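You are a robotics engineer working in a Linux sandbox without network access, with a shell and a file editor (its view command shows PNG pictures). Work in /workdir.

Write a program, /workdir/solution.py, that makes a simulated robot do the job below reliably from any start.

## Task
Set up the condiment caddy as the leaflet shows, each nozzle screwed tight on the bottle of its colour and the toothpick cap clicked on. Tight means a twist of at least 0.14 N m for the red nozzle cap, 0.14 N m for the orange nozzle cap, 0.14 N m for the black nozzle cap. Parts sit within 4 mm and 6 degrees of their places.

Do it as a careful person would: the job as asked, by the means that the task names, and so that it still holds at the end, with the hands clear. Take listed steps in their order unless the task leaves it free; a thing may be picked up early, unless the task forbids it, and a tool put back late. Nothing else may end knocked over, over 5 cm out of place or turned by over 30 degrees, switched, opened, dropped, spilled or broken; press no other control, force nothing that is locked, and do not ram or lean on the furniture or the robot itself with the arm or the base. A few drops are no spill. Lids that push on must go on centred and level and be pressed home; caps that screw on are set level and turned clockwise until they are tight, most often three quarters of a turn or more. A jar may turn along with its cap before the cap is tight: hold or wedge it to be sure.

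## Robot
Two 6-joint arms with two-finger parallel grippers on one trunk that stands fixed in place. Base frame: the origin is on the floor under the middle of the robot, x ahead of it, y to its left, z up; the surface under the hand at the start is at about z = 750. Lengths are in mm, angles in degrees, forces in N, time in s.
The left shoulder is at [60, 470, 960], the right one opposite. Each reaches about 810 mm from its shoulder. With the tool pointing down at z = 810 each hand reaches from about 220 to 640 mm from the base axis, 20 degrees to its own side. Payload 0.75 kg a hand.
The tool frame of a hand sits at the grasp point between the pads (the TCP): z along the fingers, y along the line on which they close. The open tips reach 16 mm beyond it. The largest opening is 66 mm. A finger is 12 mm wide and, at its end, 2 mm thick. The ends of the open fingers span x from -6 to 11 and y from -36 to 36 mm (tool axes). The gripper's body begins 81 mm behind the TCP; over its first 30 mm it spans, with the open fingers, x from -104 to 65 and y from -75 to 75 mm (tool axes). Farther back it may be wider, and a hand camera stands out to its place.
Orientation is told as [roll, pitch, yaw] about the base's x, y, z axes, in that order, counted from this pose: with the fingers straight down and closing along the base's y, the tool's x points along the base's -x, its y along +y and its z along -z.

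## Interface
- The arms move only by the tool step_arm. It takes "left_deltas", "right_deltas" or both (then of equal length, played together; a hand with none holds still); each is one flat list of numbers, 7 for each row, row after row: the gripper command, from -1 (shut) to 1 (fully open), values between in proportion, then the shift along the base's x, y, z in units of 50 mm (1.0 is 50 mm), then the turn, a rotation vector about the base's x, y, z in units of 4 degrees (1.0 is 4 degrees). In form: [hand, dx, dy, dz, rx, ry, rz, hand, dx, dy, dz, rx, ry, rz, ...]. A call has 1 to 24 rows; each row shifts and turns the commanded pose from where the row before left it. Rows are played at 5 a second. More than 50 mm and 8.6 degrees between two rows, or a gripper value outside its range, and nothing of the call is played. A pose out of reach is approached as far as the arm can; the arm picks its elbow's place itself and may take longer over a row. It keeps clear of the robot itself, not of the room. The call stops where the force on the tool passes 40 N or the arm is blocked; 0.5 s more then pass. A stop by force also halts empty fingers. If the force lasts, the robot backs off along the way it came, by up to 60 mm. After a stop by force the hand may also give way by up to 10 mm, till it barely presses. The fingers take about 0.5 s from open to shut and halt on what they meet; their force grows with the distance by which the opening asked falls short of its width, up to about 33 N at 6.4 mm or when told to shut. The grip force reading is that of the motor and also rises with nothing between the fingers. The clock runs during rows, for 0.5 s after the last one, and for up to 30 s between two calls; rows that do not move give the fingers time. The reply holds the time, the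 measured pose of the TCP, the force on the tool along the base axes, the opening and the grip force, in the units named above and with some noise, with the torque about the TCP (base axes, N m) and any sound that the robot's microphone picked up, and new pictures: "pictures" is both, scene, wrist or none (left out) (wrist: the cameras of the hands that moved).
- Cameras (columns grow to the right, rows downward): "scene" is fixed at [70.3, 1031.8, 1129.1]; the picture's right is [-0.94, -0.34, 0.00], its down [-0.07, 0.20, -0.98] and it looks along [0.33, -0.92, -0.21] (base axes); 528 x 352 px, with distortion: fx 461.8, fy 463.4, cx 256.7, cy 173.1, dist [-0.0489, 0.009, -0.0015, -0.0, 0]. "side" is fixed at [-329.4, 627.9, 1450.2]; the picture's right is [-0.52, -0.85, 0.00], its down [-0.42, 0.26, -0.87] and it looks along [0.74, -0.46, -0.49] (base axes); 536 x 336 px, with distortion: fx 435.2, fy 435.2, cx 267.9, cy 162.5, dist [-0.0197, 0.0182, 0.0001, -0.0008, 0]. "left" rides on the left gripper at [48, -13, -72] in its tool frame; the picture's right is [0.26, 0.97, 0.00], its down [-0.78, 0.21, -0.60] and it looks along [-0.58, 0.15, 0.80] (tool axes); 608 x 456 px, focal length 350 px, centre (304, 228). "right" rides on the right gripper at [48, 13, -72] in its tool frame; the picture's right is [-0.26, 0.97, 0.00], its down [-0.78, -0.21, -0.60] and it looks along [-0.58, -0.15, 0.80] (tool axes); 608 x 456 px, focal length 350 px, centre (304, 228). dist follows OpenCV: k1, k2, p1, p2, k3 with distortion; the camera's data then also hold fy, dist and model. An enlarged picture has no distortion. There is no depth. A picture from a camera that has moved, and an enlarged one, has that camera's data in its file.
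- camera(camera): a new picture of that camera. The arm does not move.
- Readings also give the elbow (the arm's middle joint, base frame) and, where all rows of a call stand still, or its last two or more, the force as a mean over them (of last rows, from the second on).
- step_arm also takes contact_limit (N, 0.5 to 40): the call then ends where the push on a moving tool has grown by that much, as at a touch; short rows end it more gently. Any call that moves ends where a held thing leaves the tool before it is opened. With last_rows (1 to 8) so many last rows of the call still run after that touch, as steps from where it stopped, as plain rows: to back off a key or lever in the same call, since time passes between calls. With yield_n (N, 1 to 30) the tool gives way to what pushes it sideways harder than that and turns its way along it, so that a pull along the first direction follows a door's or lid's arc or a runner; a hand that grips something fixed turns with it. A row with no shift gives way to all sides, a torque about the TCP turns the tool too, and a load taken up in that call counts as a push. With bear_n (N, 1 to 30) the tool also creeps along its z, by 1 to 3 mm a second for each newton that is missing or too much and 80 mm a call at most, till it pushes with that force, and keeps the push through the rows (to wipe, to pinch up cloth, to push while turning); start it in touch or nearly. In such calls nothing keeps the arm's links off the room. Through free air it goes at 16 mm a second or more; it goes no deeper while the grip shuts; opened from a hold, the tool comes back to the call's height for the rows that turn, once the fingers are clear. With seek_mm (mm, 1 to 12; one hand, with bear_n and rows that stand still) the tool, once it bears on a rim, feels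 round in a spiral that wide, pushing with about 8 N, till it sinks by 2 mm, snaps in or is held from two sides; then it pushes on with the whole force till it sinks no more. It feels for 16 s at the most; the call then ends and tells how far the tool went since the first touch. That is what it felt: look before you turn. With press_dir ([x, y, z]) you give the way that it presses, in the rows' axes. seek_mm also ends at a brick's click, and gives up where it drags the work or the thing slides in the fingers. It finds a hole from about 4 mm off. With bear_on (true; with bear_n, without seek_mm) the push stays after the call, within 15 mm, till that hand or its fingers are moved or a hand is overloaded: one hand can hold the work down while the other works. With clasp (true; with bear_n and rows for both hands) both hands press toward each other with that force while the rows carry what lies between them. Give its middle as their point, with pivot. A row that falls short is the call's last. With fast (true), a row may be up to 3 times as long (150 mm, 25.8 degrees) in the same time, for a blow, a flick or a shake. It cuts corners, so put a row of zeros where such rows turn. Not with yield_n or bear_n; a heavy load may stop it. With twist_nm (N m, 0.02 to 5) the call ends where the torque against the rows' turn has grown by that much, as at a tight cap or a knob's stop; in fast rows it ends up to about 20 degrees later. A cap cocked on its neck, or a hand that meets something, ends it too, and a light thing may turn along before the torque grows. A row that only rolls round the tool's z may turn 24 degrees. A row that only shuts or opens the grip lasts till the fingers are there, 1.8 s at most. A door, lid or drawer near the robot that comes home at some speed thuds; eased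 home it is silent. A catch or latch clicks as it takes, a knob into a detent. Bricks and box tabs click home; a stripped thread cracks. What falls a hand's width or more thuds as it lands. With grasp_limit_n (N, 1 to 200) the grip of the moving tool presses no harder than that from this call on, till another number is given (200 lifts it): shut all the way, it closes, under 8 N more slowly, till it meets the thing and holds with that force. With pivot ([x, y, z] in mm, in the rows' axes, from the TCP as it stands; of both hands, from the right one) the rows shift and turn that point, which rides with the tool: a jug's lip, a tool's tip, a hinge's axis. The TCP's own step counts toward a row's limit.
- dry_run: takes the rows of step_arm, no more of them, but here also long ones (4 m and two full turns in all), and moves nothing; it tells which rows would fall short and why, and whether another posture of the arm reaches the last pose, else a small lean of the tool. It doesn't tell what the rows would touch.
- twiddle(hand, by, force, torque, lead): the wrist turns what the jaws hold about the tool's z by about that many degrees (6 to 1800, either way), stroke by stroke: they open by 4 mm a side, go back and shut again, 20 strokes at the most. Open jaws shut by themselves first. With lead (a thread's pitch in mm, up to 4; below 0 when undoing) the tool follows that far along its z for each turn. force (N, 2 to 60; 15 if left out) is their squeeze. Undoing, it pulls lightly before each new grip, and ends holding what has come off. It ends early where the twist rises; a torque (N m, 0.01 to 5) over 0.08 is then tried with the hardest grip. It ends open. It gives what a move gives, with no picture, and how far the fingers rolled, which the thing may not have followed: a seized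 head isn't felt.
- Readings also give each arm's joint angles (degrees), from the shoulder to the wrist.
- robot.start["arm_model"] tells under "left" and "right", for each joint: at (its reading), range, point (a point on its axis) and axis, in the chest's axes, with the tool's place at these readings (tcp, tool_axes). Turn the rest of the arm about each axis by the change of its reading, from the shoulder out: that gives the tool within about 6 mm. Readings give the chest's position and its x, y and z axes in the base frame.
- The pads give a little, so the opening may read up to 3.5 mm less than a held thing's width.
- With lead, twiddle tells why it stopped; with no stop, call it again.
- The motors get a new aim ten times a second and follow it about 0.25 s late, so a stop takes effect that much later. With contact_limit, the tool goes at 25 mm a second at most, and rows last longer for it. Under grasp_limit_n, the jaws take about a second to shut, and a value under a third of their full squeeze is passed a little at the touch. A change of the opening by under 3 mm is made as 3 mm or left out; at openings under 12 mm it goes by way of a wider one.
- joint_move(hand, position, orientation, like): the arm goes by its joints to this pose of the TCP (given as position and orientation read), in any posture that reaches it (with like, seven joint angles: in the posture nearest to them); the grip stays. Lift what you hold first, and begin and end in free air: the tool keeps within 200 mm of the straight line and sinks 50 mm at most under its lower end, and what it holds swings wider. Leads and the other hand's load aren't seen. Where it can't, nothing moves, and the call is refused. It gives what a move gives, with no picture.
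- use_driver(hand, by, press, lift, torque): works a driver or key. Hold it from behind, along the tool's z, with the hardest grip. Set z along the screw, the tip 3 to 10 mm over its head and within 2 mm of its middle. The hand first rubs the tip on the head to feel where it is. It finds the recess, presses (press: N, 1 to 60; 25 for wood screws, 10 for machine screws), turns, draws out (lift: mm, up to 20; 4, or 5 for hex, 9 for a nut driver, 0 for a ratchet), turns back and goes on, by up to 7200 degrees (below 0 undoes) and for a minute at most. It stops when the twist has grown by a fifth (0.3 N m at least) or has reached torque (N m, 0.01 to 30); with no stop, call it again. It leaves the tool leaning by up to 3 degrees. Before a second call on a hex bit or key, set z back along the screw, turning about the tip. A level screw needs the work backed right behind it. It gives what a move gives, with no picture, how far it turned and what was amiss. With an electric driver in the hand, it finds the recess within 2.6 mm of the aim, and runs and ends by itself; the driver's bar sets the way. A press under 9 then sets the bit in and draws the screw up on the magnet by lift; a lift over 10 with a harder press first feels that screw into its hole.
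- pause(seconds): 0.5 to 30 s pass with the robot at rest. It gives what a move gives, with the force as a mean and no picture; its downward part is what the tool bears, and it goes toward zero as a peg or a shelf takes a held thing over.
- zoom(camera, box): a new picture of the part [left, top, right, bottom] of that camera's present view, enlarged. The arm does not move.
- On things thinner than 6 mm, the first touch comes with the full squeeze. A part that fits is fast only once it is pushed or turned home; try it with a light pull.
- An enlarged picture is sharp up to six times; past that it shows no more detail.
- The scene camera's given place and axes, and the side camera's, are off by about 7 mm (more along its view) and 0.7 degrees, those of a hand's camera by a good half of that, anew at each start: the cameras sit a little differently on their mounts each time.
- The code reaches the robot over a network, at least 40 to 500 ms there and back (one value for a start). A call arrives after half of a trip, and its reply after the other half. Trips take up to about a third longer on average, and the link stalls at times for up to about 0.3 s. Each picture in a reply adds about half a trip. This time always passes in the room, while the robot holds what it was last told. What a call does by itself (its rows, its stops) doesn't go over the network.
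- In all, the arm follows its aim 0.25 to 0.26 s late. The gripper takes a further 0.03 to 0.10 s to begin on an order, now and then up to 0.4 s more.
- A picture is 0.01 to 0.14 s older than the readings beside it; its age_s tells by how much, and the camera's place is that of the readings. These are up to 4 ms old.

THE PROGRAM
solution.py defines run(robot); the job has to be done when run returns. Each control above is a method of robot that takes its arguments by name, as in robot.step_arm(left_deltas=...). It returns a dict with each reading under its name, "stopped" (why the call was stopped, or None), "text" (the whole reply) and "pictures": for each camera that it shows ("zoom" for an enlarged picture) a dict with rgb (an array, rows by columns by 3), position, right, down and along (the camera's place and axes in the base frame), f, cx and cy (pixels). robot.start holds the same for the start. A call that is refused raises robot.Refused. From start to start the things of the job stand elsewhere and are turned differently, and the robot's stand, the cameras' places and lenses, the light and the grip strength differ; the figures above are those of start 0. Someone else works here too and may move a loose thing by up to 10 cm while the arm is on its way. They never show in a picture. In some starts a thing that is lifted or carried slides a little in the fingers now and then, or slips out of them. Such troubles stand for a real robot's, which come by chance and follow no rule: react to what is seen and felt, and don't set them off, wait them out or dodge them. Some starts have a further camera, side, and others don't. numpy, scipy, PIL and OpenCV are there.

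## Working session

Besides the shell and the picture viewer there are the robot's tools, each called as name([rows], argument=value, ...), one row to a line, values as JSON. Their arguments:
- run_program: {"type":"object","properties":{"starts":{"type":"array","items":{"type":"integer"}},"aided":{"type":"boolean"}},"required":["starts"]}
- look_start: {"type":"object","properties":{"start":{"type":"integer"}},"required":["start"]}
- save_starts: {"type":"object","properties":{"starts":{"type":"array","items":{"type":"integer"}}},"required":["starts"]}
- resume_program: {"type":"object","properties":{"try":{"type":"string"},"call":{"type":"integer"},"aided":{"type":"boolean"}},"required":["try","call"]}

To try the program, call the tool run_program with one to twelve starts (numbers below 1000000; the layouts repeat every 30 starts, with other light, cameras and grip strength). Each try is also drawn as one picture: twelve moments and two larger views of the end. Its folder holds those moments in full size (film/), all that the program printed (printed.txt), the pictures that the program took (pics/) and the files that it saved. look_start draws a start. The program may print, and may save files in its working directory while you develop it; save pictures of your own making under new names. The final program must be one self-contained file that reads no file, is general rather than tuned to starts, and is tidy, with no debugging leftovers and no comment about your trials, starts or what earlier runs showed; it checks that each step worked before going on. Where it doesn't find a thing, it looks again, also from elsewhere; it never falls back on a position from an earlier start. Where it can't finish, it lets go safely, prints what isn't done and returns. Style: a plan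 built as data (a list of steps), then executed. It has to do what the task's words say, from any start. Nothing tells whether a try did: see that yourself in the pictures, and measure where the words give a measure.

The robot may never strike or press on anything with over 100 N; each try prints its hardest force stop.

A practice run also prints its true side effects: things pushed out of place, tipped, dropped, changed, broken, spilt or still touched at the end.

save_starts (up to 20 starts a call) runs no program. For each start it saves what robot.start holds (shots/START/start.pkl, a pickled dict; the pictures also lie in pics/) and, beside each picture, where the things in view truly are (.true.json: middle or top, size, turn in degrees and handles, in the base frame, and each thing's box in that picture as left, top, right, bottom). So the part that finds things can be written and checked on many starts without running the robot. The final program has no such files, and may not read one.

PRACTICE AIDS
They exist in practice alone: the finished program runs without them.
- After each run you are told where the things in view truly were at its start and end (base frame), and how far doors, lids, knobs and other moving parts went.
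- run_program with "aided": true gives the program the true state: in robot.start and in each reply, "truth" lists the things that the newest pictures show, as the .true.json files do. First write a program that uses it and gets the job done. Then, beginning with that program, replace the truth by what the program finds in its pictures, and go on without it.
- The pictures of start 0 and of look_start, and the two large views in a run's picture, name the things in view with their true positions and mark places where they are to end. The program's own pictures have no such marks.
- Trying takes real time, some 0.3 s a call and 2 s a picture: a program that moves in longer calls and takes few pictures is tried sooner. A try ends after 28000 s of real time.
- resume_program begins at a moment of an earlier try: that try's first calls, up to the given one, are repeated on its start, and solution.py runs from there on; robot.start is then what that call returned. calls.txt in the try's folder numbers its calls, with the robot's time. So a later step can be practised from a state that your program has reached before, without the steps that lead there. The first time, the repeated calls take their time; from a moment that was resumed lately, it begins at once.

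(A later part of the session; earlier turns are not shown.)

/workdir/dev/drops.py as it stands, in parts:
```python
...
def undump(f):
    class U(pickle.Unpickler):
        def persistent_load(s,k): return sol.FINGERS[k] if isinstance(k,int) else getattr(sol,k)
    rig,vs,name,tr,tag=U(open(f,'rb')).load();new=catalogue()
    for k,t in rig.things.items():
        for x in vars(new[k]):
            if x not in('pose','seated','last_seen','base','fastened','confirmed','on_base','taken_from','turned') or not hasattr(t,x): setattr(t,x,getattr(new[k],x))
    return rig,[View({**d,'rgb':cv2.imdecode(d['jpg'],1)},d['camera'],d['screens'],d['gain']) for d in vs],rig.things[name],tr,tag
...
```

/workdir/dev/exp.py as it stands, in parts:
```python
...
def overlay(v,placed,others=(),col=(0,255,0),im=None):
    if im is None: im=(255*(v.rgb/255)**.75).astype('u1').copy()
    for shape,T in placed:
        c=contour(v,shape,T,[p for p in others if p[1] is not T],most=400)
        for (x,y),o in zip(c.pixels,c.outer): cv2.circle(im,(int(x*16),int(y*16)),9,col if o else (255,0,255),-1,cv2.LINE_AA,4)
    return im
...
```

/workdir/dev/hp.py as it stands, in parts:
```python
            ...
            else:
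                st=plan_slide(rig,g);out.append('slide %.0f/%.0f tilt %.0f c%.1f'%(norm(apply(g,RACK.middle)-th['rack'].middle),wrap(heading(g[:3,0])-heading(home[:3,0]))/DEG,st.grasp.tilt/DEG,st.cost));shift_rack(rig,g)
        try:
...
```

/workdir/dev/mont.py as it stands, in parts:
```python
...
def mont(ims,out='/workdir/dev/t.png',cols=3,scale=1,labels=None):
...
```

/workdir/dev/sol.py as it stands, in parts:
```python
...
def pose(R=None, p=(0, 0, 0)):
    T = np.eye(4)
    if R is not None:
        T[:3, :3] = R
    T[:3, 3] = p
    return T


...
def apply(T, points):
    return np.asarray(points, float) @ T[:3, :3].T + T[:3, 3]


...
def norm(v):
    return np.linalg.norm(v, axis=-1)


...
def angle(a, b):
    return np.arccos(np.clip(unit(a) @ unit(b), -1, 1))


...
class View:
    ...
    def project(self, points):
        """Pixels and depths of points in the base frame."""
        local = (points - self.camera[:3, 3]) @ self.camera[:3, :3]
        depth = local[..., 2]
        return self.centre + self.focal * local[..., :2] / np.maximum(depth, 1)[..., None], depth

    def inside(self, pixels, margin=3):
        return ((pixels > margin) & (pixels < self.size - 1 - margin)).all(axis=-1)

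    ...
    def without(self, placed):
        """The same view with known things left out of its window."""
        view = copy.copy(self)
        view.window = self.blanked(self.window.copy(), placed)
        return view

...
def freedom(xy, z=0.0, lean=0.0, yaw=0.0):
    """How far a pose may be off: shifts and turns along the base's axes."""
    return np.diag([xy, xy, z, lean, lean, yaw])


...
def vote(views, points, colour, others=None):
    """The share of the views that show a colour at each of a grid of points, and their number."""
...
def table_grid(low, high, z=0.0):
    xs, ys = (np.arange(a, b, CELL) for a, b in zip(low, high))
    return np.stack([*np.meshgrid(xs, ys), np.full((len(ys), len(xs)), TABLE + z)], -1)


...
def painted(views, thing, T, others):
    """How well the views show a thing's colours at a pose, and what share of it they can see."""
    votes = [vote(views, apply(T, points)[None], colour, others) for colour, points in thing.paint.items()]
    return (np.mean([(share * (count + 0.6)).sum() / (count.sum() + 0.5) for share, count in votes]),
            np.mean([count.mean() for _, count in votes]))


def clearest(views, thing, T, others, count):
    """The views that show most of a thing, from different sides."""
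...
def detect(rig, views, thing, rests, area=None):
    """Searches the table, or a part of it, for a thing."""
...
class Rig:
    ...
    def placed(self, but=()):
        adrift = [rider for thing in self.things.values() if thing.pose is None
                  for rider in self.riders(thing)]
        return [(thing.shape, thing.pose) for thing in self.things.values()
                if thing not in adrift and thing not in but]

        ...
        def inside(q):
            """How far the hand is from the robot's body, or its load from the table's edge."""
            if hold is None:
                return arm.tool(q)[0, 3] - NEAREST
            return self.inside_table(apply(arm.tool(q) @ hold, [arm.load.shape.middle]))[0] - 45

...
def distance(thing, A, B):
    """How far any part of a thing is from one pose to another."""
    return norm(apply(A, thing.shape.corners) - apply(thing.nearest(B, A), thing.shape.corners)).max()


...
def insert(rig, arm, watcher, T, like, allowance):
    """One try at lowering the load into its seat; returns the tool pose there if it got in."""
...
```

run_program(starts=[2,4,5,10,17,19], aided=true)

```text
start 2: the program ran to its end; ended at 694 s after 362 calls; force stops 0; side effects: cd picks is still touched; picture: runs/033_start2/film.png
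truly, at the start (base frame, mm): condiment caddy middle [440.0, -143.0, 767.0], turned -90.0 degrees; handle board middle [589.0, 175.0, 813.0], turned -74.0 degrees; table number middle [541.0, 161.0, 793.0], turned -74.0 degrees; chilli sauce bottle middle [568.0, -3.0, 810.0], turned 42.0 degrees; tomato sauce bottle middle [439.0, 296.0, 810.0], turned -113.0 degrees; soy sauce bottle middle [412.0, 51.0, 810.0], turned 121.0 degrees; relish pot middle [537.0, -355.0, 776.0], turned -144.0 degrees; pot lid middle [436.0, -326.0, 763.0], turned -174.0 degrees; chopstick cup middle [618.0, -483.0, 795.0], turned 121.0 degrees; chopstick bundle middle [267.0, -81.0, 763.0], turned -168.0 degrees; toothpick jar middle [350.0, -383.0, 781.0], turned -177.0 degrees; tissue box middle [300.0, -456.0, 781.0], turned -49.0 degrees; red nozzle cap middle [215.0, 316.0, 762.0], turned 167.0 degrees; orange nozzle cap middle [341.0, 85.0, 762.0], turned 18.0 degrees; black nozzle cap middle [291.0, 222.0, 762.0], turned -113.0 degrees; toothpick jar cap middle [258.0, -239.0, 757.0], turned 27.0 degrees
truly, at the end (base frame, mm): condiment caddy middle [440.0, -143.0, 767.0], turned -90.0 degrees; handle board middle [588.0, 176.0, 813.0], turned -74.0 degrees; table number middle [540.0, 161.0, 793.0], turned -74.0 degrees; chilli sauce bottle middle [397.0, -44.0, 818.0], turned 1.0 degrees; tomato sauce bottle middle [442.0, 293.0, 810.0], turned -90.0 degrees; soy sauce bottle middle [417.0, 175.0, 810.0], turned 180.0 degrees; relish pot middle [536.0, -318.0, 776.0], turned -146.0 degrees; pot lid middle [432.0, -313.0, 763.0], turned 179.0 degrees; chopstick cup middle [485.0, -128.0, 803.0], turned 150.0 degrees; chopstick bundle middle [280.0, -32.0, 763.0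], turned -11.0 degrees; toothpick jar middle [188.0, -318.0, 766.0], turned 180.0 degrees; tissue box middle [484.0, -221.0, 789.0], turned 91.0 degrees; red nozzle cap middle [660.0, 320.0, 762.0], turned 27.0 degrees; orange nozzle cap middle [340.0, 88.0, 762.0], turned 44.0 degrees; black nozzle cap middle [392.0, -106.0, 780.0], turned -164.0 degrees; toothpick jar cap middle [265.0, -324.0, 757.0], turned 27.0 degrees
362 calls 694 s sim 1245 s real 92 s cpu

start 4: the program ran to its end; ended at 1143 s after 473 calls; force stops 0; side effects: none; picture: runs/033_start4/film.png
truly, at the start (base frame, mm): condiment caddy middle [502.0, -30.0, 767.0], turned -116.0 degrees; handle board middle [601.0, 258.0, 813.0], turned -93.0 degrees; table number middle [551.0, 261.0, 793.0], turned -93.0 degrees; chilli sauce bottle middle [337.0, 218.0, 810.0], turned 170.0 degrees; tomato sauce bottle middle [457.0, 397.0, 810.0], turned -16.0 degrees; soy sauce bottle middle [696.0, 225.0, 810.0], turned -8.0 degrees; relish pot middle [605.0, -410.0, 776.0], turned 75.0 degrees; pot lid middle [402.0, -243.0, 763.0], turned -93.0 degrees; chopstick cup middle [530.0, -307.0, 795.0], turned -25.0 degrees; chopstick bundle middle [306.0, -82.0, 763.0], turned -176.0 degrees; toothpick jar middle [511.0, -371.0, 781.0], turned -88.0 degrees; tissue box middle [338.0, -385.0, 781.0], turned 109.0 degrees; red nozzle cap middle [468.0, 274.0, 762.0], turned 113.0 degrees; orange nozzle cap middle [370.0, 293.0, 762.0], turned 178.0 degrees; black nozzle cap middle [357.0, 374.0, 762.0], turned 134.0 degrees; toothpick jar cap middle [295.0, -293.0, 757.0], turned 35.0 degrees
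truly, at the end (base frame, mm): condiment caddy middle [502.0, -30.0, 767.0], turned -116.0 degrees; handle board middle [508.0, 212.0, 791.0], turned -92.0 degrees; table number middle [513.0, 410.0, 785.0], turned -1.0 degrees; chilli sauce bottle middle [353.0, 111.0, 773.0], turned -149.0 degrees; tomato sauce bottle middle [448.0, 178.0, 773.0], turned 51.0 degrees; soy sauce bottle middle [449.0, -42.0, 818.0], turned -25.0 degrees; relish pot middle [422.0, -103.0, 846.0], turned 96.0 degrees; pot lid middle [487.0, -168.0, 797.0], turned -110.0 degrees; chopstick cup middle [528.0, -308.0, 795.0], turned -25.0 degrees; chopstick bundle middle [621.0, -93.0, 763.0], turned 163.0 degrees; toothpick jar middle [420.0, -101.0, 789.0], turned -70.0 degrees; tissue box middle [441.0, -49.0, 890.0], turned -178.0 degrees; red nozzle cap middle [467.0, 293.0, 762.0], turned -117.0 degrees; orange nozzle cap middle [370.0, 295.0, 762.0], turned 152.0 degrees; black nozzle cap middle [438.0, 92.0, 762.0], turned -2.0 degrees; toothpick jar cap middle [310.0, -276.0, 757.0], turned 25.0 degrees
473 calls 1142 s sim 1686 s real 142 s cpu

start 5: the program ran to its end; ended at 989 s after 473 calls; force stops 0; side effects: none; picture: runs/033_start5/film.png
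truly, at the start (base frame, mm): condiment caddy middle [409.0, -42.0, 767.0], turned -90.0 degrees; handle board middle [606.0, 247.0, 813.0], turned -101.0 degrees; table number middle [557.0, 256.0, 793.0], turned -101.0 degrees; chilli sauce bottle middle [284.0, 409.0, 810.0], turned -161.0 degrees; tomato sauce bottle middle [282.0, 253.0, 810.0], turned -144.0 degrees; soy sauce bottle middle [414.0, 351.0, 810.0], turned -151.0 degrees; relish pot middle [326.0, -236.0, 776.0], turned -75.0 degrees; pot lid middle [461.0, -241.0, 763.0], turned 25.0 degrees; chopstick cup middle [566.0, -188.0, 795.0], turned -22.0 degrees; chopstick bundle middle [271.0, -16.0, 763.0], turned 172.0 degrees; toothpick jar middle [430.0, -370.0, 781.0], turned 12.0 degrees; tissue box middle [341.0, -383.0, 781.0], turned -40.0 degrees; red nozzle cap middle [367.0, 176.0, 762.0], turned -5.0 degrees; orange nozzle cap middle [244.0, 127.0, 762.0], turned -136.0 degrees; black nozzle cap middle [467.0, 162.0, 762.0], turned -167.0 degrees; toothpick jar cap middle [263.0, -336.0, 757.0], turned 98.0 degrees
truly, at the end (base frame, mm): condiment caddy middle [409.0, -42.0, 767.0], turned -90.0 degrees; handle board middle [519.0, 188.0, 769.0], turned -102.0 degrees; table number middle [388.0, 27.0, 819.0], turned -80.0 degrees; chilli sauce bottle middle [396.0, -45.0, 807.0], turned -126.0 degrees; tomato sauce bottle middle [340.0, 191.0, 810.0], turned -166.0 degrees; soy sauce bottle middle [438.0, 260.0, 810.0], turned -160.0 degrees; relish pot middle [452.0, 49.0, 784.0], turned 91.0 degrees; pot lid middle [377.0, -272.0, 763.0], turned 28.0 degrees; chopstick cup middle [453.0, -25.0, 803.0], turned -8.0 degrees; chopstick bundle middle [263.0, -11.0, 763.0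], turned 166.0 degrees; toothpick jar middle [382.0, -37.0, 861.0], turned 11.0 degrees; tissue box middle [454.0, -121.0, 790.0], turned 90.0 degrees; red nozzle cap middle [356.0, 126.0, 762.0], turned -58.0 degrees; orange nozzle cap middle [244.0, 127.0, 762.0], turned -136.0 degrees; black nozzle cap middle [399.0, 132.0, 772.0], turned 47.0 degrees; toothpick jar cap middle [292.0, -295.0, 757.0], turned 89.0 degrees
473 calls 989 s sim 1643 s real 123 s cpu

start 10: the program ran to its end; ended at 883 s after 446 calls; force stops 0; side effects: none; picture: runs/033_start10/film.png
truly, at the start (base frame, mm): condiment caddy middle [545.0, -108.0, 767.0], turned -83.0 degrees; handle board middle [667.0, 143.0, 813.0], turned -90.0 degrees; table number middle [617.0, 144.0, 793.0], turned -90.0 degrees; chilli sauce bottle middle [549.0, 264.0, 810.0], turned -96.0 degrees; tomato sauce bottle middle [467.0, 202.0, 810.0], turned -50.0 degrees; soy sauce bottle middle [709.0, -84.0, 810.0], turned -31.0 degrees; relish pot middle [389.0, -319.0, 776.0], turned 159.0 degrees; pot lid middle [442.0, -438.0, 763.0], turned 114.0 degrees; chopstick cup middle [577.0, -389.0, 795.0], turned 50.0 degrees; chopstick bundle middle [396.0, -147.0, 763.0], turned 172.0 degrees; toothpick jar middle [644.0, -413.0, 781.0], turned -6.0 degrees; tissue box middle [345.0, -431.0, 781.0], turned -144.0 degrees; red nozzle cap middle [383.0, 218.0, 762.0], turned -104.0 degrees; orange nozzle cap middle [332.0, -135.0, 762.0], turned -24.0 degrees; black nozzle cap middle [438.0, 114.0, 762.0], turned -143.0 degrees; toothpick jar cap middle [575.0, -520.0, 757.0], turned 32.0 degrees
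truly, at the end (base frame, mm): condiment caddy middle [544.0, -108.0, 767.0], turned -83.0 degrees; handle board middle [666.0, 143.0, 813.0], turned -91.0 degrees; table number middle [609.0, 80.0, 785.0], turned -90.0 degrees; chilli sauce bottle middle [487.0, -15.0, 818.0], turned -83.0 degrees; tomato sauce bottle middle [497.0, -82.0, 818.0], turned 7.0 degrees; soy sauce bottle middle [506.0, -145.0, 818.0], turned 7.0 degrees; relish pot middle [576.0, -13.0, 784.0], turned 46.0 degrees; pot lid middle [433.0, -115.0, 764.0], turned -6.0 degrees; chopstick cup middle [483.0, -321.0, 772.0], turned 76.0 degrees; chopstick bundle middle [407.0, -140.0, 763.0], turned -177.0 degrees; toothpick jar middle [513.0, -211.0, 789.0], turned 61.0 degrees; tissue box middle [514.0, -181.0, 847.0], turned -178.0 degrees; red nozzle cap middle [573.0, -21.0, 813.0], turned -20.0 degrees; orange nozzle cap middle [331.0, -138.0, 762.0], turned -50.0 degrees; black nozzle cap middle [553.0, -72.0, 794.0], turned -5.0 degrees; toothpick jar cap middle [586.0, -477.0, 757.0], turned 38.0 degrees
446 calls 882 s sim 1517 s real 136 s cpu

start 17: the program ran to its end; ended at 857 s after 415 calls; force stops 0; side effects: none; picture: runs/033_start17/film.png
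truly, at the start (base frame, mm): condiment caddy middle [487.0, -179.0, 767.0], turned -111.0 degrees; handle board middle [608.0, 199.0, 813.0], turned -80.0 degrees; table number middle [559.0, 190.0, 793.0], turned -80.0 degrees; chilli sauce bottle middle [435.0, 196.0, 810.0], turned 157.0 degrees; tomato sauce bottle middle [362.0, 216.0, 810.0], turned 99.0 degrees; soy sauce bottle middle [461.0, 54.0, 810.0], turned 20.0 degrees; relish pot middle [437.0, -395.0, 776.0], turned 115.0 degrees; pot lid middle [422.0, -512.0, 763.0], turned -96.0 degrees; chopstick cup middle [532.0, -433.0, 795.0], turned -10.0 degrees; chopstick bundle middle [299.0, -149.0, 763.0], turned -174.0 degrees; toothpick jar middle [514.0, -493.0, 781.0], turned 174.0 degrees; tissue box middle [346.0, -435.0, 781.0], turned -33.0 degrees; red nozzle cap middle [283.0, 20.0, 762.0], turned -24.0 degrees; orange nozzle cap middle [312.0, 311.0, 762.0], turned 135.0 degrees; black nozzle cap middle [446.0, 302.0, 762.0], turned 73.0 degrees; toothpick jar cap middle [321.0, -309.0, 757.0], turned 53.0 degrees
truly, at the end (base frame, mm): condiment caddy middle [487.0, -179.0, 767.0], turned -111.0 degrees; handle board middle [608.0, 200.0, 813.0], turned -80.0 degrees; table number middle [558.0, 190.0, 793.0], turned -80.0 degrees; chilli sauce bottle middle [421.0, 156.0, 810.0], turned 179.0 degrees; tomato sauce bottle middle [308.0, 177.0, 810.0], turned -1.0 degrees; soy sauce bottle middle [285.0, 59.0, 810.0], turned 89.0 degrees; relish pot middle [396.0, -376.0, 776.0], turned 153.0 degrees; pot lid middle [446.0, -431.0, 763.0], turned -117.0 degrees; chopstick cup middle [535.0, -180.0, 803.0], turned 29.0 degrees; chopstick bundle middle [335.0, -127.0, 763.0],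 turned -176.0 degrees; toothpick jar middle [411.0, -256.0, 789.0], turned -147.0 degrees; tissue box middle [458.0, -195.0, 815.0], turned -55.0 degrees; red nozzle cap middle [498.0, -122.0, 794.0], turned -49.0 degrees; orange nozzle cap middle [310.0, 309.0, 762.0], turned 161.0 degrees; black nozzle cap middle [432.0, 267.0, 772.0], turned -164.0 degrees; toothpick jar cap middle [371.0, -328.0, 757.0], turned 9.0 degrees
415 calls 857 s sim 1323 s real 97 s cpu

start 19: the program ran to its end; ended at 962 s after 464 calls; force stops 0; side effects: none; picture: runs/033_start19/film.png
truly, at the start (base frame, mm): condiment caddy middle [431.0, -105.0, 767.0], turned -93.0 degrees; handle board middle [623.0, 149.0, 813.0], turned -56.0 degrees; table number middle [582.0, 121.0, 793.0], turned -56.0 degrees; chilli sauce bottle middle [302.0, 181.0, 810.0], turned 60.0 degrees; tomato sauce bottle middle [385.0, 259.0, 810.0], turned -132.0 degrees; soy sauce bottle middle [561.0, -115.0, 810.0], turned -100.0 degrees; relish pot middle [562.0, -317.0, 776.0], turned 120.0 degrees; pot lid middle [256.0, -286.0, 763.0], turned 130.0 degrees; chopstick cup middle [352.0, -311.0, 795.0], turned -59.0 degrees; chopstick bundle middle [304.0, -75.0, 763.0], turned -176.0 degrees; toothpick jar middle [576.0, -176.0, 781.0], turned 96.0 degrees; tissue box middle [335.0, -426.0, 781.0], turned -108.0 degrees; red nozzle cap middle [394.0, 116.0, 762.0], turned 110.0 degrees; orange nozzle cap middle [230.0, 63.0, 762.0], turned 179.0 degrees; black nozzle cap middle [489.0, 272.0, 762.0], turned -63.0 degrees; toothpick jar cap middle [225.0, -68.0, 757.0], turned 86.0 degrees
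truly, at the end (base frame, mm): condiment caddy middle [432.0, -105.0, 767.0], turned -93.0 degrees; handle board middle [447.0, 1.0, 839.0], turned -39.0 degrees; table number middle [581.0, 120.0, 793.0], turned -56.0 degrees; chilli sauce bottle middle [391.0, -3.0, 818.0], turned -3.0 degrees; tomato sauce bottle middle [389.0, -70.0, 818.0], turned -2.0 degrees; soy sauce bottle middle [387.0, -136.0, 818.0], turned -93.0 degrees; relish pot middle [473.0, -87.0, 810.0], turned 113.0 degrees; pot lid middle [549.0, -213.0, 763.0], turned 157.0 degrees; chopstick cup middle [358.0, -331.0, 772.0], turned -3.0 degrees; chopstick bundle middle [516.0, 86.0, 785.0], turned 6.0 degrees; toothpick jar middle [633.0, 75.0, 766.0], turned -125.0 degrees; tissue box middle [450.0, -85.0, 867.0], turned -117.0 degrees; red nozzle cap middle [319.0, -2.0, 762.0], turned 67.0 degrees; orange nozzle cap middle [230.0, 63.0, 762.0], turned 179.0 degrees; black nozzle cap middle [479.0, 237.0, 762.0], turned -33.0 degrees; toothpick jar cap middle [276.0, -90.0, 757.0], turned 94.0 degrees
464 calls 961 s sim 1582 s real 134 s cpu
```

```bash
cd /workdir/runs; for d in 033_*; do echo == $d; grep -A1 "LANDED" $d/log.txt | grep -v "^--" | sed 's/^ *[0-9]* *[0-9]* *//' | paste - - | sed 's/LANDED //; s/recognise [a-z ]*\(True\|False\)/\1/; s/true.*//; s/\.0//g' | cut -c1-120; grep "TROUBLE\|Error" $d/log.txt | cut -c1-120; done
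```

```text
== 033_start10
cup False [ 554. -259.  750.] [483, -321, 772] 90	True [ 477. -319.  772.] 
tissue box True [ 508. -187.  750.] [514, -181, 847] 24	False False 
jar cap False [ 590. -387.  750.] [586, -477, 757] 0	True [ 580. -475.  758.] 
lid True [ 452. -123.  750.] [433, -116, 764] 141	False False 
chopsticks False [ 384. -135.  750.] [407, -140, 763] 90	True [ 402. -138.  764.] 
black nozzle True [497. -62. 750.] [553, -72, 794] 110	False False 
red nozzle True [565. -26. 750.] [573, -21, 813] 89	False False 
card False [554.  80. 750.] [609, 80, 785] 51	False False 
== 033_start17
chopsticks False [410. -91. 750.] [335, -127, 763] 90	True [ 333. -125.  764.] 
pot False [ 459. -258.  750.] [394, -375, 777] 90	True [ 395. -372.  777.] 
black nozzle False [461. 286. 750.] [432, 267, 772] 0	True [428. 269. 772.] 
tissue box True [ 457. -190.  750.] [458, -195, 815] 0	False False 
jar cap False [ 432. -268.  750.] [371, -328, 757] 180	True [ 371. -326.  758.] 
red nozzle True [ 489. -110.  750.] [498, -122, 794] 137	False False 
lid False [ 469. -344.  750.] [446, -431, 763] 0	True [ 448. -427.  763.] 
 412   852  TROUBLE no place is found to leave the handle
== 033_start19
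black nozzle False [472. 125. 750.] [479, 237, 762] 115	True [478. 239. 762.] 
lid True [ 541. -205.  750.] [549, -213, 763] 0	True [ 549. -211.  763.] 
cup False [ 350. -170.  750.] [358, -331, 772] 90	True [ 358. -330.  772.] 
pot True [473. -85. 750.] [473, -87, 810] 0	False False 
chopsticks True [459.  89. 750.] [516, 85, 785] 102	True [525.  86. 764.] 
tissue box True [451. -83. 750.] [450, -85, 867] 0	False False 
red nozzle True [341.  26. 750.] [319, -2, 762] 115	True [319.  -1. 762.] 
jar False [ 485. -192.  750.] [635, 77, 766] 90	False False 
jar cap False [ 296. -104.  750.] [276, -90, 757] 0	True [275. -89. 758.] 
handle True [448.   2. 750.] [447, 1, 839] 0	False False 
== 033_start2
lid False [ 424. -284.  750.] [432, -313, 763] 0	True [ 434. -315.  763.] 
chopsticks False [251. -23. 750.] [280, -32, 763] 90	True [283. -33. 764.] 
pot False [ 484. -309.  750.] [536, -318, 776] 0	True [ 538. -320.  776.] 
jar False [ 421. -290.  750.] [188, -318, 766] 90	False False 
black nozzle True [ 418. -138.  750.] [392, -106, 780] 0	False False 
 345   669  TROUBLE the jar cap is not where it should be
 358   688  TROUBLE no place is found to leave the handle
== 033_start4
red bottle True [422.  29. 750.] [355, 112, 773] 90	True [366.  98. 773.] 
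pot True [ 423. -103.  750.] [420, -105, 846] 0	False False 
jar cap False [ 360. -232.  750.] [310, -276, 757] 0	True [ 314. -276.  758.] 
red nozzle False [506. 180. 750.] [479, 252, 762] 115	True [480. 254. 762.] 
lid False [ 495. -143.  750.] [487, -168, 797] 0	False False 
tissue box True [429. -75. 750.] [441, -49, 890] 90	False False 
orange bottle True [433.  77. 750.] [450, 178, 773] 90	True [440. 155. 773.] 
black nozzle True [399.  88. 750.] [438, 92, 762] 115	True [440.  93. 762.] 
chopsticks True [567. -81. 750.] [621, -93, 763] 90	True [625. -91. 764.] 
handle False [500. 161. 750.] [508, 212, 791] 69	False False 
== 033_start5
red nozzle False [359.  59. 750.] [356, 126, 762] 115	True [354. 125. 762.] 
chopsticks False [228.  -5. 750.] [263, -11, 763] 90	True [260. -12. 764.] 
red bottle True [349.  -7. 750.] [396, -45, 807] 90	False False 
black bottle False [429. 183. 750.] [438, 260, 810] 0	True [436. 259. 810.] 
black nozzle False [425. 131. 750.] [468, 168, 762] 115	True [465. 167. 762.] 
jar cap False [ 344. -213.  750.] [292, -295, 757] 0	True [ 290. -297.  758.] 
jar True [384. -34. 750.] [385, -33, 861] 0	False False 
orange bottle False [380. 122. 750.] [340, 191, 810] 0	True [338. 190. 810.] 
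handle True [443.  50. 750.] [521, 188, 769] 90	False False 
card True [387.  25. 750.] [388, 27, 819] 0	False False 
 405   847  TROUBLE the lid is not where it should be
```

```bash
cd /workdir/dev; cat mont.py; cat > dd.py <<'EOF'
"""offline test of the search on the drop data"""
import os;os.chdir('/tmp')
from drops import *
from mont import mont
FILES=sorted(glob.glob('/workdir/runs/03*/drop_*.pkl'),key=lambda f:(f.split('drop_')[1].rsplit('_',1)[0],f))
def crop(v,c,items=(),others=(),r=90):
    px,d=v.project(np.array(c,float));h=r*v.focal/max(d,50);im=overlay(v,items,others)
    M=np.array([[150/h,0,150-px[0]*150/h],[0,150/h,150-px[1]*150/h]]);return cv2.warpAffine(im,M,(300,300))
if __name__=='__main__':
    ims=[];ls=[]
    for k in map(int,sys.argv[1:]):
        rig,views,t,tr,tag=undump(FILES[k]);best=sorted(views,key=lambda v:v.project(np.array(tr['centre']))[1]+999*(not v.inside(v.project(np.array(tr['centre']))[0],30)))
        for v in best[:2]: ims.append(crop(v,tr['centre'],r=t.shape.radius+30));ls.append('%d %s'%(k,t.name))
    mont(ims,cols=6,scale=.85,labels=ls)
EOF
python3 - <<'EOF'
import sys;sys.path.insert(0,'/workdir/dev')
from dd import *
print([ (k,f.split('drop_')[1][:-4]) for k,f in enumerate(FILES)])
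EOF
```

```text
import cv2,numpy as np
def mont(ims,out='/workdir/dev/t.png',cols=3,scale=1,labels=None):
    h=max(i.shape[0] for i in ims);w=max(i.shape[1] for i in ims);L=[]
    for k,i in enumerate(ims):
        if i.ndim==2:i=np.dstack([i]*3)
        c=np.zeros((h,w,3),np.uint8);c[:i.shape[0],:i.shape[1]]=i[:,:,::-1]
        if scale!=1:c=cv2.resize(c,None,fx=scale,fy=scale,interpolation=cv2.INTER_AREA if scale<1 else cv2.INTER_CUBIC)
        cv2.putText(c,str(labels[k] if labels is not None else k),(4,18),0,.6,(0,255,255),2);L.append(c)
    while len(L)%cols:L.append(np.zeros_like(L[0]))
    cv2.imwrite(out,np.vstack([np.hstack(L[i:i+cols]) for i in range(0,len(L),cols)]))
[(0, 'black-bottle_269'), (1, 'black-nozzle_376'), (2, 'black-nozzle_226'), (3, 'black-nozzle_166'), (4, 'black-nozzle_341'), (5, 'black-nozzle_373'), (6, 'black-nozzle_304'), (7, 'card_446'), (8, 'card_473'), (9, 'chopsticks_342'), (10, 'chopsticks_139'), (11, 'chopsticks_300'), (12, 'chopsticks_191'), (13, 'chopsticks_424'), (14, 'chopsticks_205'), (15, 'cup_218'), (16, 'cup_231'), (17, 'handle_464'), (18, 'handle_473'), (19, 'handle_441'), (20, 'jar_398'), (21, 'jar_289'), (22, 'jar_369'), (23, 'jar-cap_276'), (24, 'jar-cap_320'), (25, 'jar-cap_432'), (26, 'jar-cap_207'), (27, 'jar-cap_337'), (28, 'lid_309'), (29, 'lid_403'), (30, 'lid_199'), (31, 'lid_156'), (32, 'lid_272'), (33, 'orange-bottle_340'), (34, 'orange-bottle_401'), (35, 'pot_189'), (36, 'pot_264'), (37, 'pot_223'), (38, 'pot_173'), (39, 'red-bottle_138'), (40, 'red-bottle_237'), (41, 'red-nozzle_414'), (42, 'red-nozzle_354'), (43, 'red-nozzle_366'), (44, 'red-nozzle_240'), (45, 'red-nozzle_173'), (46, 'tissue-box_251'), (47, 'tissue-box_281'), (48, 'tissue-box_332'), (49, 'tissue-box_307')]
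```

```bash
cd /workdir/dev; python3 dd.py 7 11 18 19 28 33 39 40 21 1 42 46
```

```text
(no output)
```

View /workdir/dev/t.png

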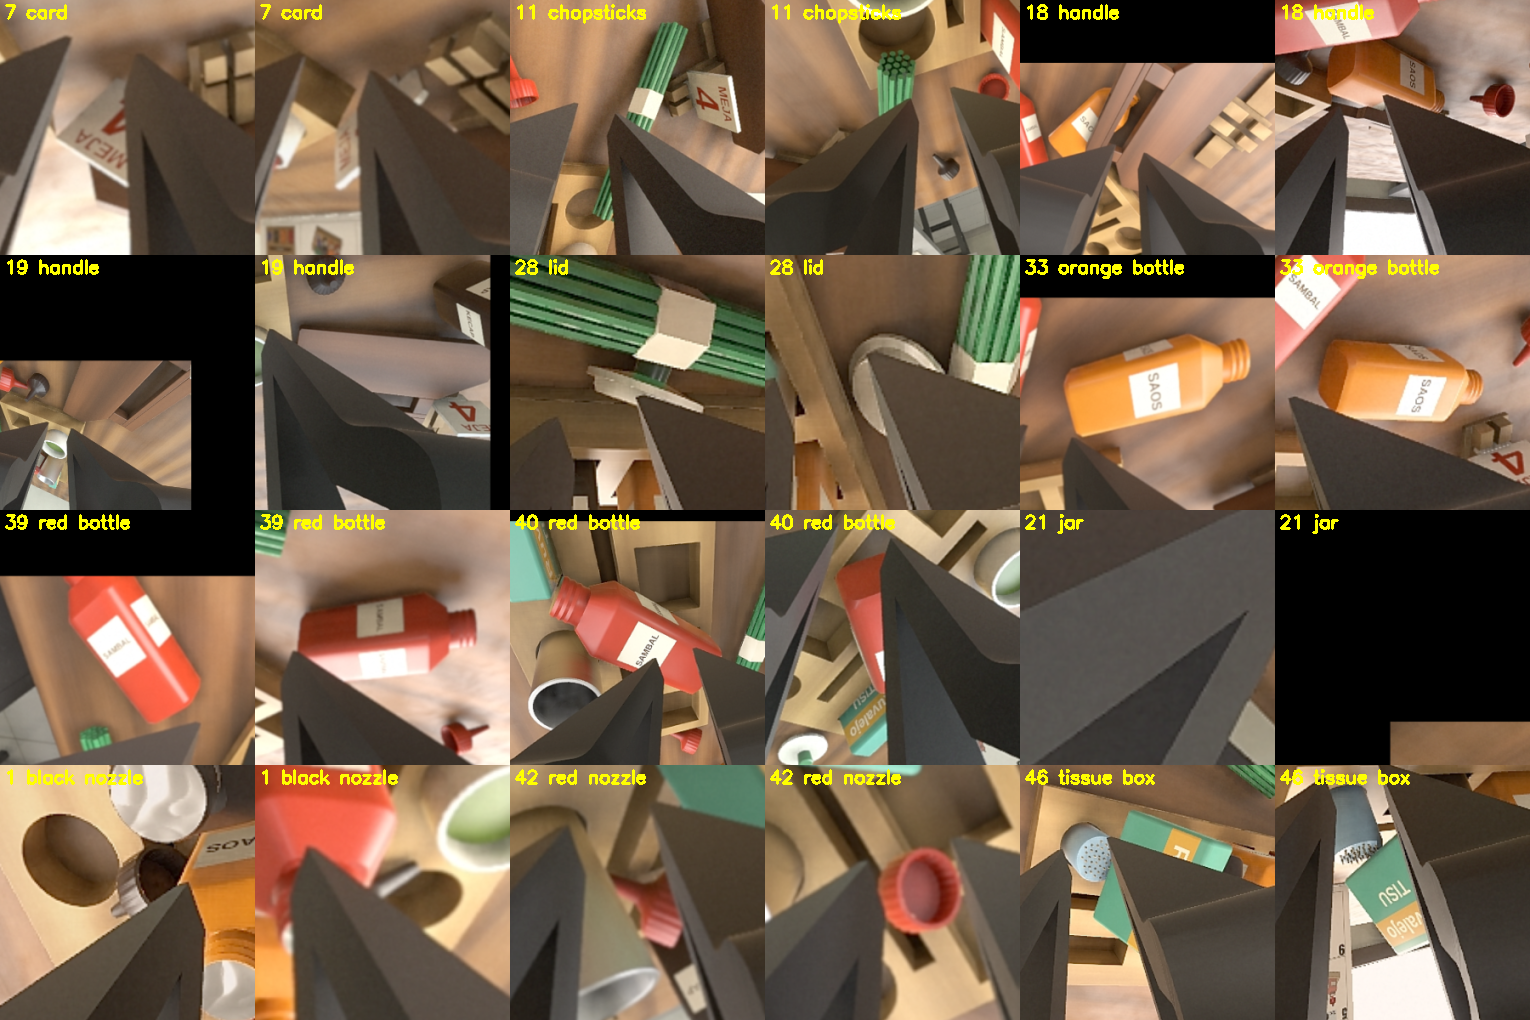

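```bash
cd /workdir/dev; cat > g1.py <<'EOF'
from dd import *
def tumbles(views, thing, area, count=10):
    """The poses, at any height and angle, in which a thing best fills a patch of its colour."""
    grid, shape, colour = table_grid(*area), thing.shape, thing.colour
    volume = np.pad([vote(views, grid + z * UP, colour)[0] for z in np.arange(0, 180, CELL)], 1)
    volume[0] = -0.5
    cloud = RANDOM.uniform(shape.low - 14, shape.high + 14, (3000, 3))
    out = np.min([(cloud @ planes[:, :3].T + planes[:, 3]).max(axis=1) for planes in shape.planes], axis=0)
    probes = np.vstack([cloud[out < 0][:60], cloud[abs(out - 10) < 4][:90]]) - shape.middle

    def score(middles, turns):
        cells = (middles[:, None] + probes @ turns.transpose(0, 2, 1) - grid[0, 0]) / CELL + 1.5
        z, y, x = (np.clip(cells[..., 2 - k], 0, size - 1).astype(int) for k, size in enumerate(volume.shape))
        return volume[z, y, x][:, :60].mean(axis=1) - 0.8 * np.maximum(volume[z, y, x][:, 60:], 0).mean(axis=1)

    odds = np.maximum(volume.ravel(), 0) ** 4 + 1e-9
    cells = np.unravel_index(RANDOM.choice(len(odds), 6000, p=odds / odds.sum()), volume.shape)
    middles, turns = grid[0, 0] + CELL * (np.transpose(cells[::-1]) - 1), Rotation.random(6000, 0).as_matrix()
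    for step in 0.8 ** np.arange(14):
        best = np.argsort(-score(middles, turns))[:80] if step == 1 else (
            score(middles, turns).reshape(80, -1).argmax(axis=1) + 30 * np.arange(80))
        change = step * RANDOM.normal(size=(2400, 6)) * (np.arange(2400) % 30 > 0)[:, None]
        middles = middles[best].repeat(30, axis=0) + change[:, :3] * shape.radius / 6
        turns = Rotation.from_rotvec(0.4 * change[:, 3:]).as_matrix() @ turns[best].repeat(30, axis=0)
    middles,turns=middles[::30],turns[::30]
    chosen=[]
    sc=score(middles,turns)
    for k in np.argsort(-sc):
        T=pose(turns[k],middles[k]-turns[k]@shape.middle)
        if len(chosen)<count and all(distance(thing,T,P)>0.3*shape.radius for P in chosen): chosen.append(T)
    return chosen
def free_best(rig,views,thing,poses):
    others,best=rig.placed([thing]),(0,None);out=[]
    for T in poses:
        vs=clearest(views,thing,T,others,4);a=np.clip(8/thing.shape.radius,4*DEG,14*DEG)
        found=fit(vs,thing.shape,T,freedom(4,5,a,a),others,blur=.6)
        merit=found.support*np.sqrt(painted(views,thing,found.pose,others)[0]);out.append((merit,found.pose,found.amount))
    return sorted(out,key=lambda x:-x[0])
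def err(t,T,tr):
    return norm(apply(T,t.shape.middle*UP)-apply(RIG.fix,tr['centre'])),angle(T[:3,2],UP)/DEG-tr['tilt']
if __name__=='__main__':
  ims=[];ls=[]
  for k in list(map(int,sys.argv[1:])) or range(len(FILES)):
    rig,views,t,tr,tag=undump(FILES[k]);RIG=rig;t0=time.time()
    t.colour={'pot':'pale'}.get(t.name,next(iter(t.paint)))
    near=apply(t.last_seen,t.shape.middle)[:2];area=near-220-t.shape.radius/2,near+220+t.shape.radius/2
    m0,T0=detect(rig,views,t,(*t.rests,*t.falls),area);t1=time.time()
    alike=[(o.shape,o.pose) for o in rig.things.values() if o is not t and o.pose is not None and t.colour in o.paint]
    P=tumbles([v.without(alike) for v in views],t,area);t2=time.time();r=free_best(rig,views,t,P)
    print(k,t.name,tr['centre'][2],tr['tilt'],'flat %.2f'%m0,T0 is not None and '%.0f/%.0f'%err(t,T0,tr),'| prop','%.0f/%.0f'%min((err(t,T,tr) for T in P),key=lambda e:e[0]+abs(e[1])/3),'| free %.2f %.0f/%.0f'%(r[0][0],*err(t,r[0][1],tr)),'%.0f %.0f %.0fs'%(t1-t0,t2-t1,time.time()-t2),flush=True)
    if len(sys.argv)>1:
        for v in clearest(views,t,pose(p=np.array(tr['centre'])-t.shape.middle),[],3): ims.append(crop(v,tr['centre'],[(t.shape,r[0][1])],r=t.shape.radius+30));ls.append('%d %s'%(k,t.name))
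  if ims: mont(ims,cols=6,scale=.85,labels=ls)
EOF
export OMP_NUM_THREADS=1; (python3 g1.py $(seq 0 24) > /tmp/a.txt 2>&1 & python3 g1.py $(seq 25 49) > /tmp/b.txt 2>&1; wait); cat /tmp/a.txt /tmp/b.txt
```

```text
0 black bottle 810.0 0 flat 0.52 1/0 | prop 242/92 | free 0.19 238/89 1 2 2s
1 black nozzle 794.0 110 flat 0.09 280/6 | prop 243/51 | free 0.31 261/-85 3 2 2s
2 black nozzle 772.0 0 flat 0.45 2/0 | prop 3/5 | free 0.47 1/1 3 1 2s
3 black nozzle 762.0 115 flat 0.53 1/1 | prop 1/-7 | free 0.53 1/1 1 1 2s
4 black nozzle 780.0 0 flat 0.06 223/116 | prop 228/86 | free 0.18 327/62 2 1 1s
5 black nozzle 762.0 115 flat 0.23 1/1 | prop 3/4 | free 0.19 25/26 3 1 2s
6 black nozzle 762.0 115 flat 0.63 0/1 | prop 2/-3 | free 0.65 0/-0 1 1 3s
7 card 785.0 51 flat 0.22 312/-51 | prop 215/-13 | free 0.37 215/37 2 1 2s
8 card 819.0 0 flat 0.21 255/0 | prop 226/80 | free 0.45 239/85 3 1 1s
9 chopsticks 763.0 90 flat 0.47 1/0 | prop 8/-1 | free 0.49 1/-0 4 1 5s
10 chopsticks 763.0 90 flat 0.60 1/0 | prop 5/-1 | free 0.45 45/-0 1 1 4s
11 chopsticks 785.0 102 flat 0.22 28/-12 | prop 7/-27 | free 0.37 1/-24 4 1 3s
12 chopsticks 763.0 90 flat 0.57 1/0 | prop 2/2 | free 0.58 1/-1 1 1 5s
13 chopsticks 763.0 90 flat 0.44 1/0 | prop 4/-1 | free 0.46 1/-1 5 1 4s
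14 chopsticks 763.0 90 flat 0.51 1/0 | prop 3/-0 | free 0.52 0/0 1 1 5s
15 cup 772.0 90 flat 0.34 1/0 | prop 4/-2 | free 0.35 1/0 4 1 3s
16 cup 772.0 90 flat 0.36 1/0 | prop 370/-3 | free 0.19 368/-0 2 1 1s
17 handle 839.0 0 flat 0.05 167/0 | prop 143/108 | free 0.18 177/94 6 1 2s
18 handle 791.0 69 flat 0.08 49/-69 | prop 23/42 | free 0.13 32/-66 8 1 5s
19 handle 769.0 90 flat 0.05 100/0 | prop 68/-4 | free 0.15 76/44 7 1 5s
20 jar 766.0 90 flat 0.00 False | prop 262/-6 | free 0.25 291/30 0 1 1s
21 jar 766.0 90 flat 0.59 1/0 | prop 5/2 | free 0.62 1/1 0 1 1s
22 jar 861.0 0 flat 0.10 219/90 | prop 2/8 | free 0.69 2/180 2 1 2s
23 jar cap 757.0 0 flat 0.70 1/180 | prop 9/110 | free 0.41 10/148 0 1 1s
24 jar cap 757.0 180 flat 0.69 1/0 | prop 4/-20 | free 0.70 1/-2 0 1 1s
25 jar cap 757.0 0 flat 0.67 1/180 | prop 3/14 | free 0.77 1/179 0 1 1s
26 jar cap 757.0 0 flat 0.67 2/180 | prop 2/7 | free 0.83 2/1 0 1 1s
27 jar cap 757.0 0 flat 0.65 1/180 | prop 1/8 | free 0.86 0/1 0 1 2s
28 lid 764.0 141 flat 0.02 244/-141 | prop 326/-35 | free 0.03 334/-118 1 2 2s
29 lid 763.0 0 flat 0.58 1/0 | prop 227/90 | free 0.02 219/92 0 1 2s
30 lid 763.0 0 flat 0.65 1/0 | prop 146/152 | free 0.13 255/139 0 1 1s
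31 lid 763.0 0 flat 0.76 0/0 | prop 267/92 | free 0.00 310/95 0 1 2s
32 lid 797.0 0 flat 0.02 63/0 | prop 20/118 | free 0.15 243/45 1 1 2s
33 orange bottle 773.0 90 flat 0.27 7/0 | prop 28/31 | free 0.18 40/45 4 1 3s
34 orange bottle 810.0 0 flat 0.61 1/0 | prop 4/5 | free 0.62 1/0 3 1 4s
35 pot 777.0 90 flat 0.50 1/0 | prop 5/-6 | free 0.43 2/1 3 1 2s
36 pot 810.0 0 flat 0.08 60/90 | prop 243/11 | free 0.05 240/82 2 1 2s
37 pot 776.0 0 flat 0.59 0/0 | prop 168/106 | free 0.12 174/79 1 1 2s
38 pot 846.0 0 flat 0.03 194/90 | prop 313/23 | free 0.13 315/92 3 1 2s
39 red bottle 773.0 90 flat 0.29 18/0 | prop 12/4 | free 0.26 9/-0 4 1 3s
40 red bottle 807.0 90 flat 0.03 91/-90 | prop 25/-10 | free 0.32 29/1 4 1 2s
41 red nozzle 813.0 89 flat 0.03 177/27 | prop 12/52 | free 0.33 23/61 4 1 2s
42 red nozzle 794.0 137 flat 0.01 126/-21 | prop 21/-21 | free 0.24 12/-19 1 1 2s
43 red nozzle 762.0 115 flat 0.59 1/1 | prop 3/-3 | free 0.60 1/-1 0 1 2s
44 red nozzle 762.0 115 flat 0.54 3/1 | prop 2/-7 | free 0.57 3/0 1 1 4s
45 red nozzle 762.0 115 flat 0.61 1/1 | prop 3/4 | free 0.64 1/-1 1 1 3s
46 tissue box 847.0 24 flat 0.04 279/-24 | prop 14/25 | free 0.58 2/132 3 1 2s
47 tissue box 815.0 0 flat 0.02 178/90 | prop 14/8 | free 0.73 0/0 3 1 2s
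48 tissue box 867.0 0 flat 0.04 189/90 | prop 14/41 | free 0.15 270/94 2 1 1s
49 tissue box 890.0 90 flat 0.07 265/0 | prop 10/-9 | free 0.51 2/-6 3 1 2s
```

```bash
cd /workdir/dev; cat > g2.py <<'EOF'
from dd import *
ims=[];ls=[]
for k in map(int,sys.argv[1:]):
    rig,views,t,tr,tag=undump(FILES[k])
    for v in clearest(views,t,pose(p=np.array(tr['centre'])-t.shape.middle),rig.placed([t]),3): ims.append(crop(v,tr['centre'],r=t.shape.radius+14));ls.append('%d %s'%(k,t.name))
mont(ims,cols=6,scale=.85,labels=ls)
EOF
python3 g2.py 15 16 21 22 35 24 25 47 49 18
```

```text
(no output)
```

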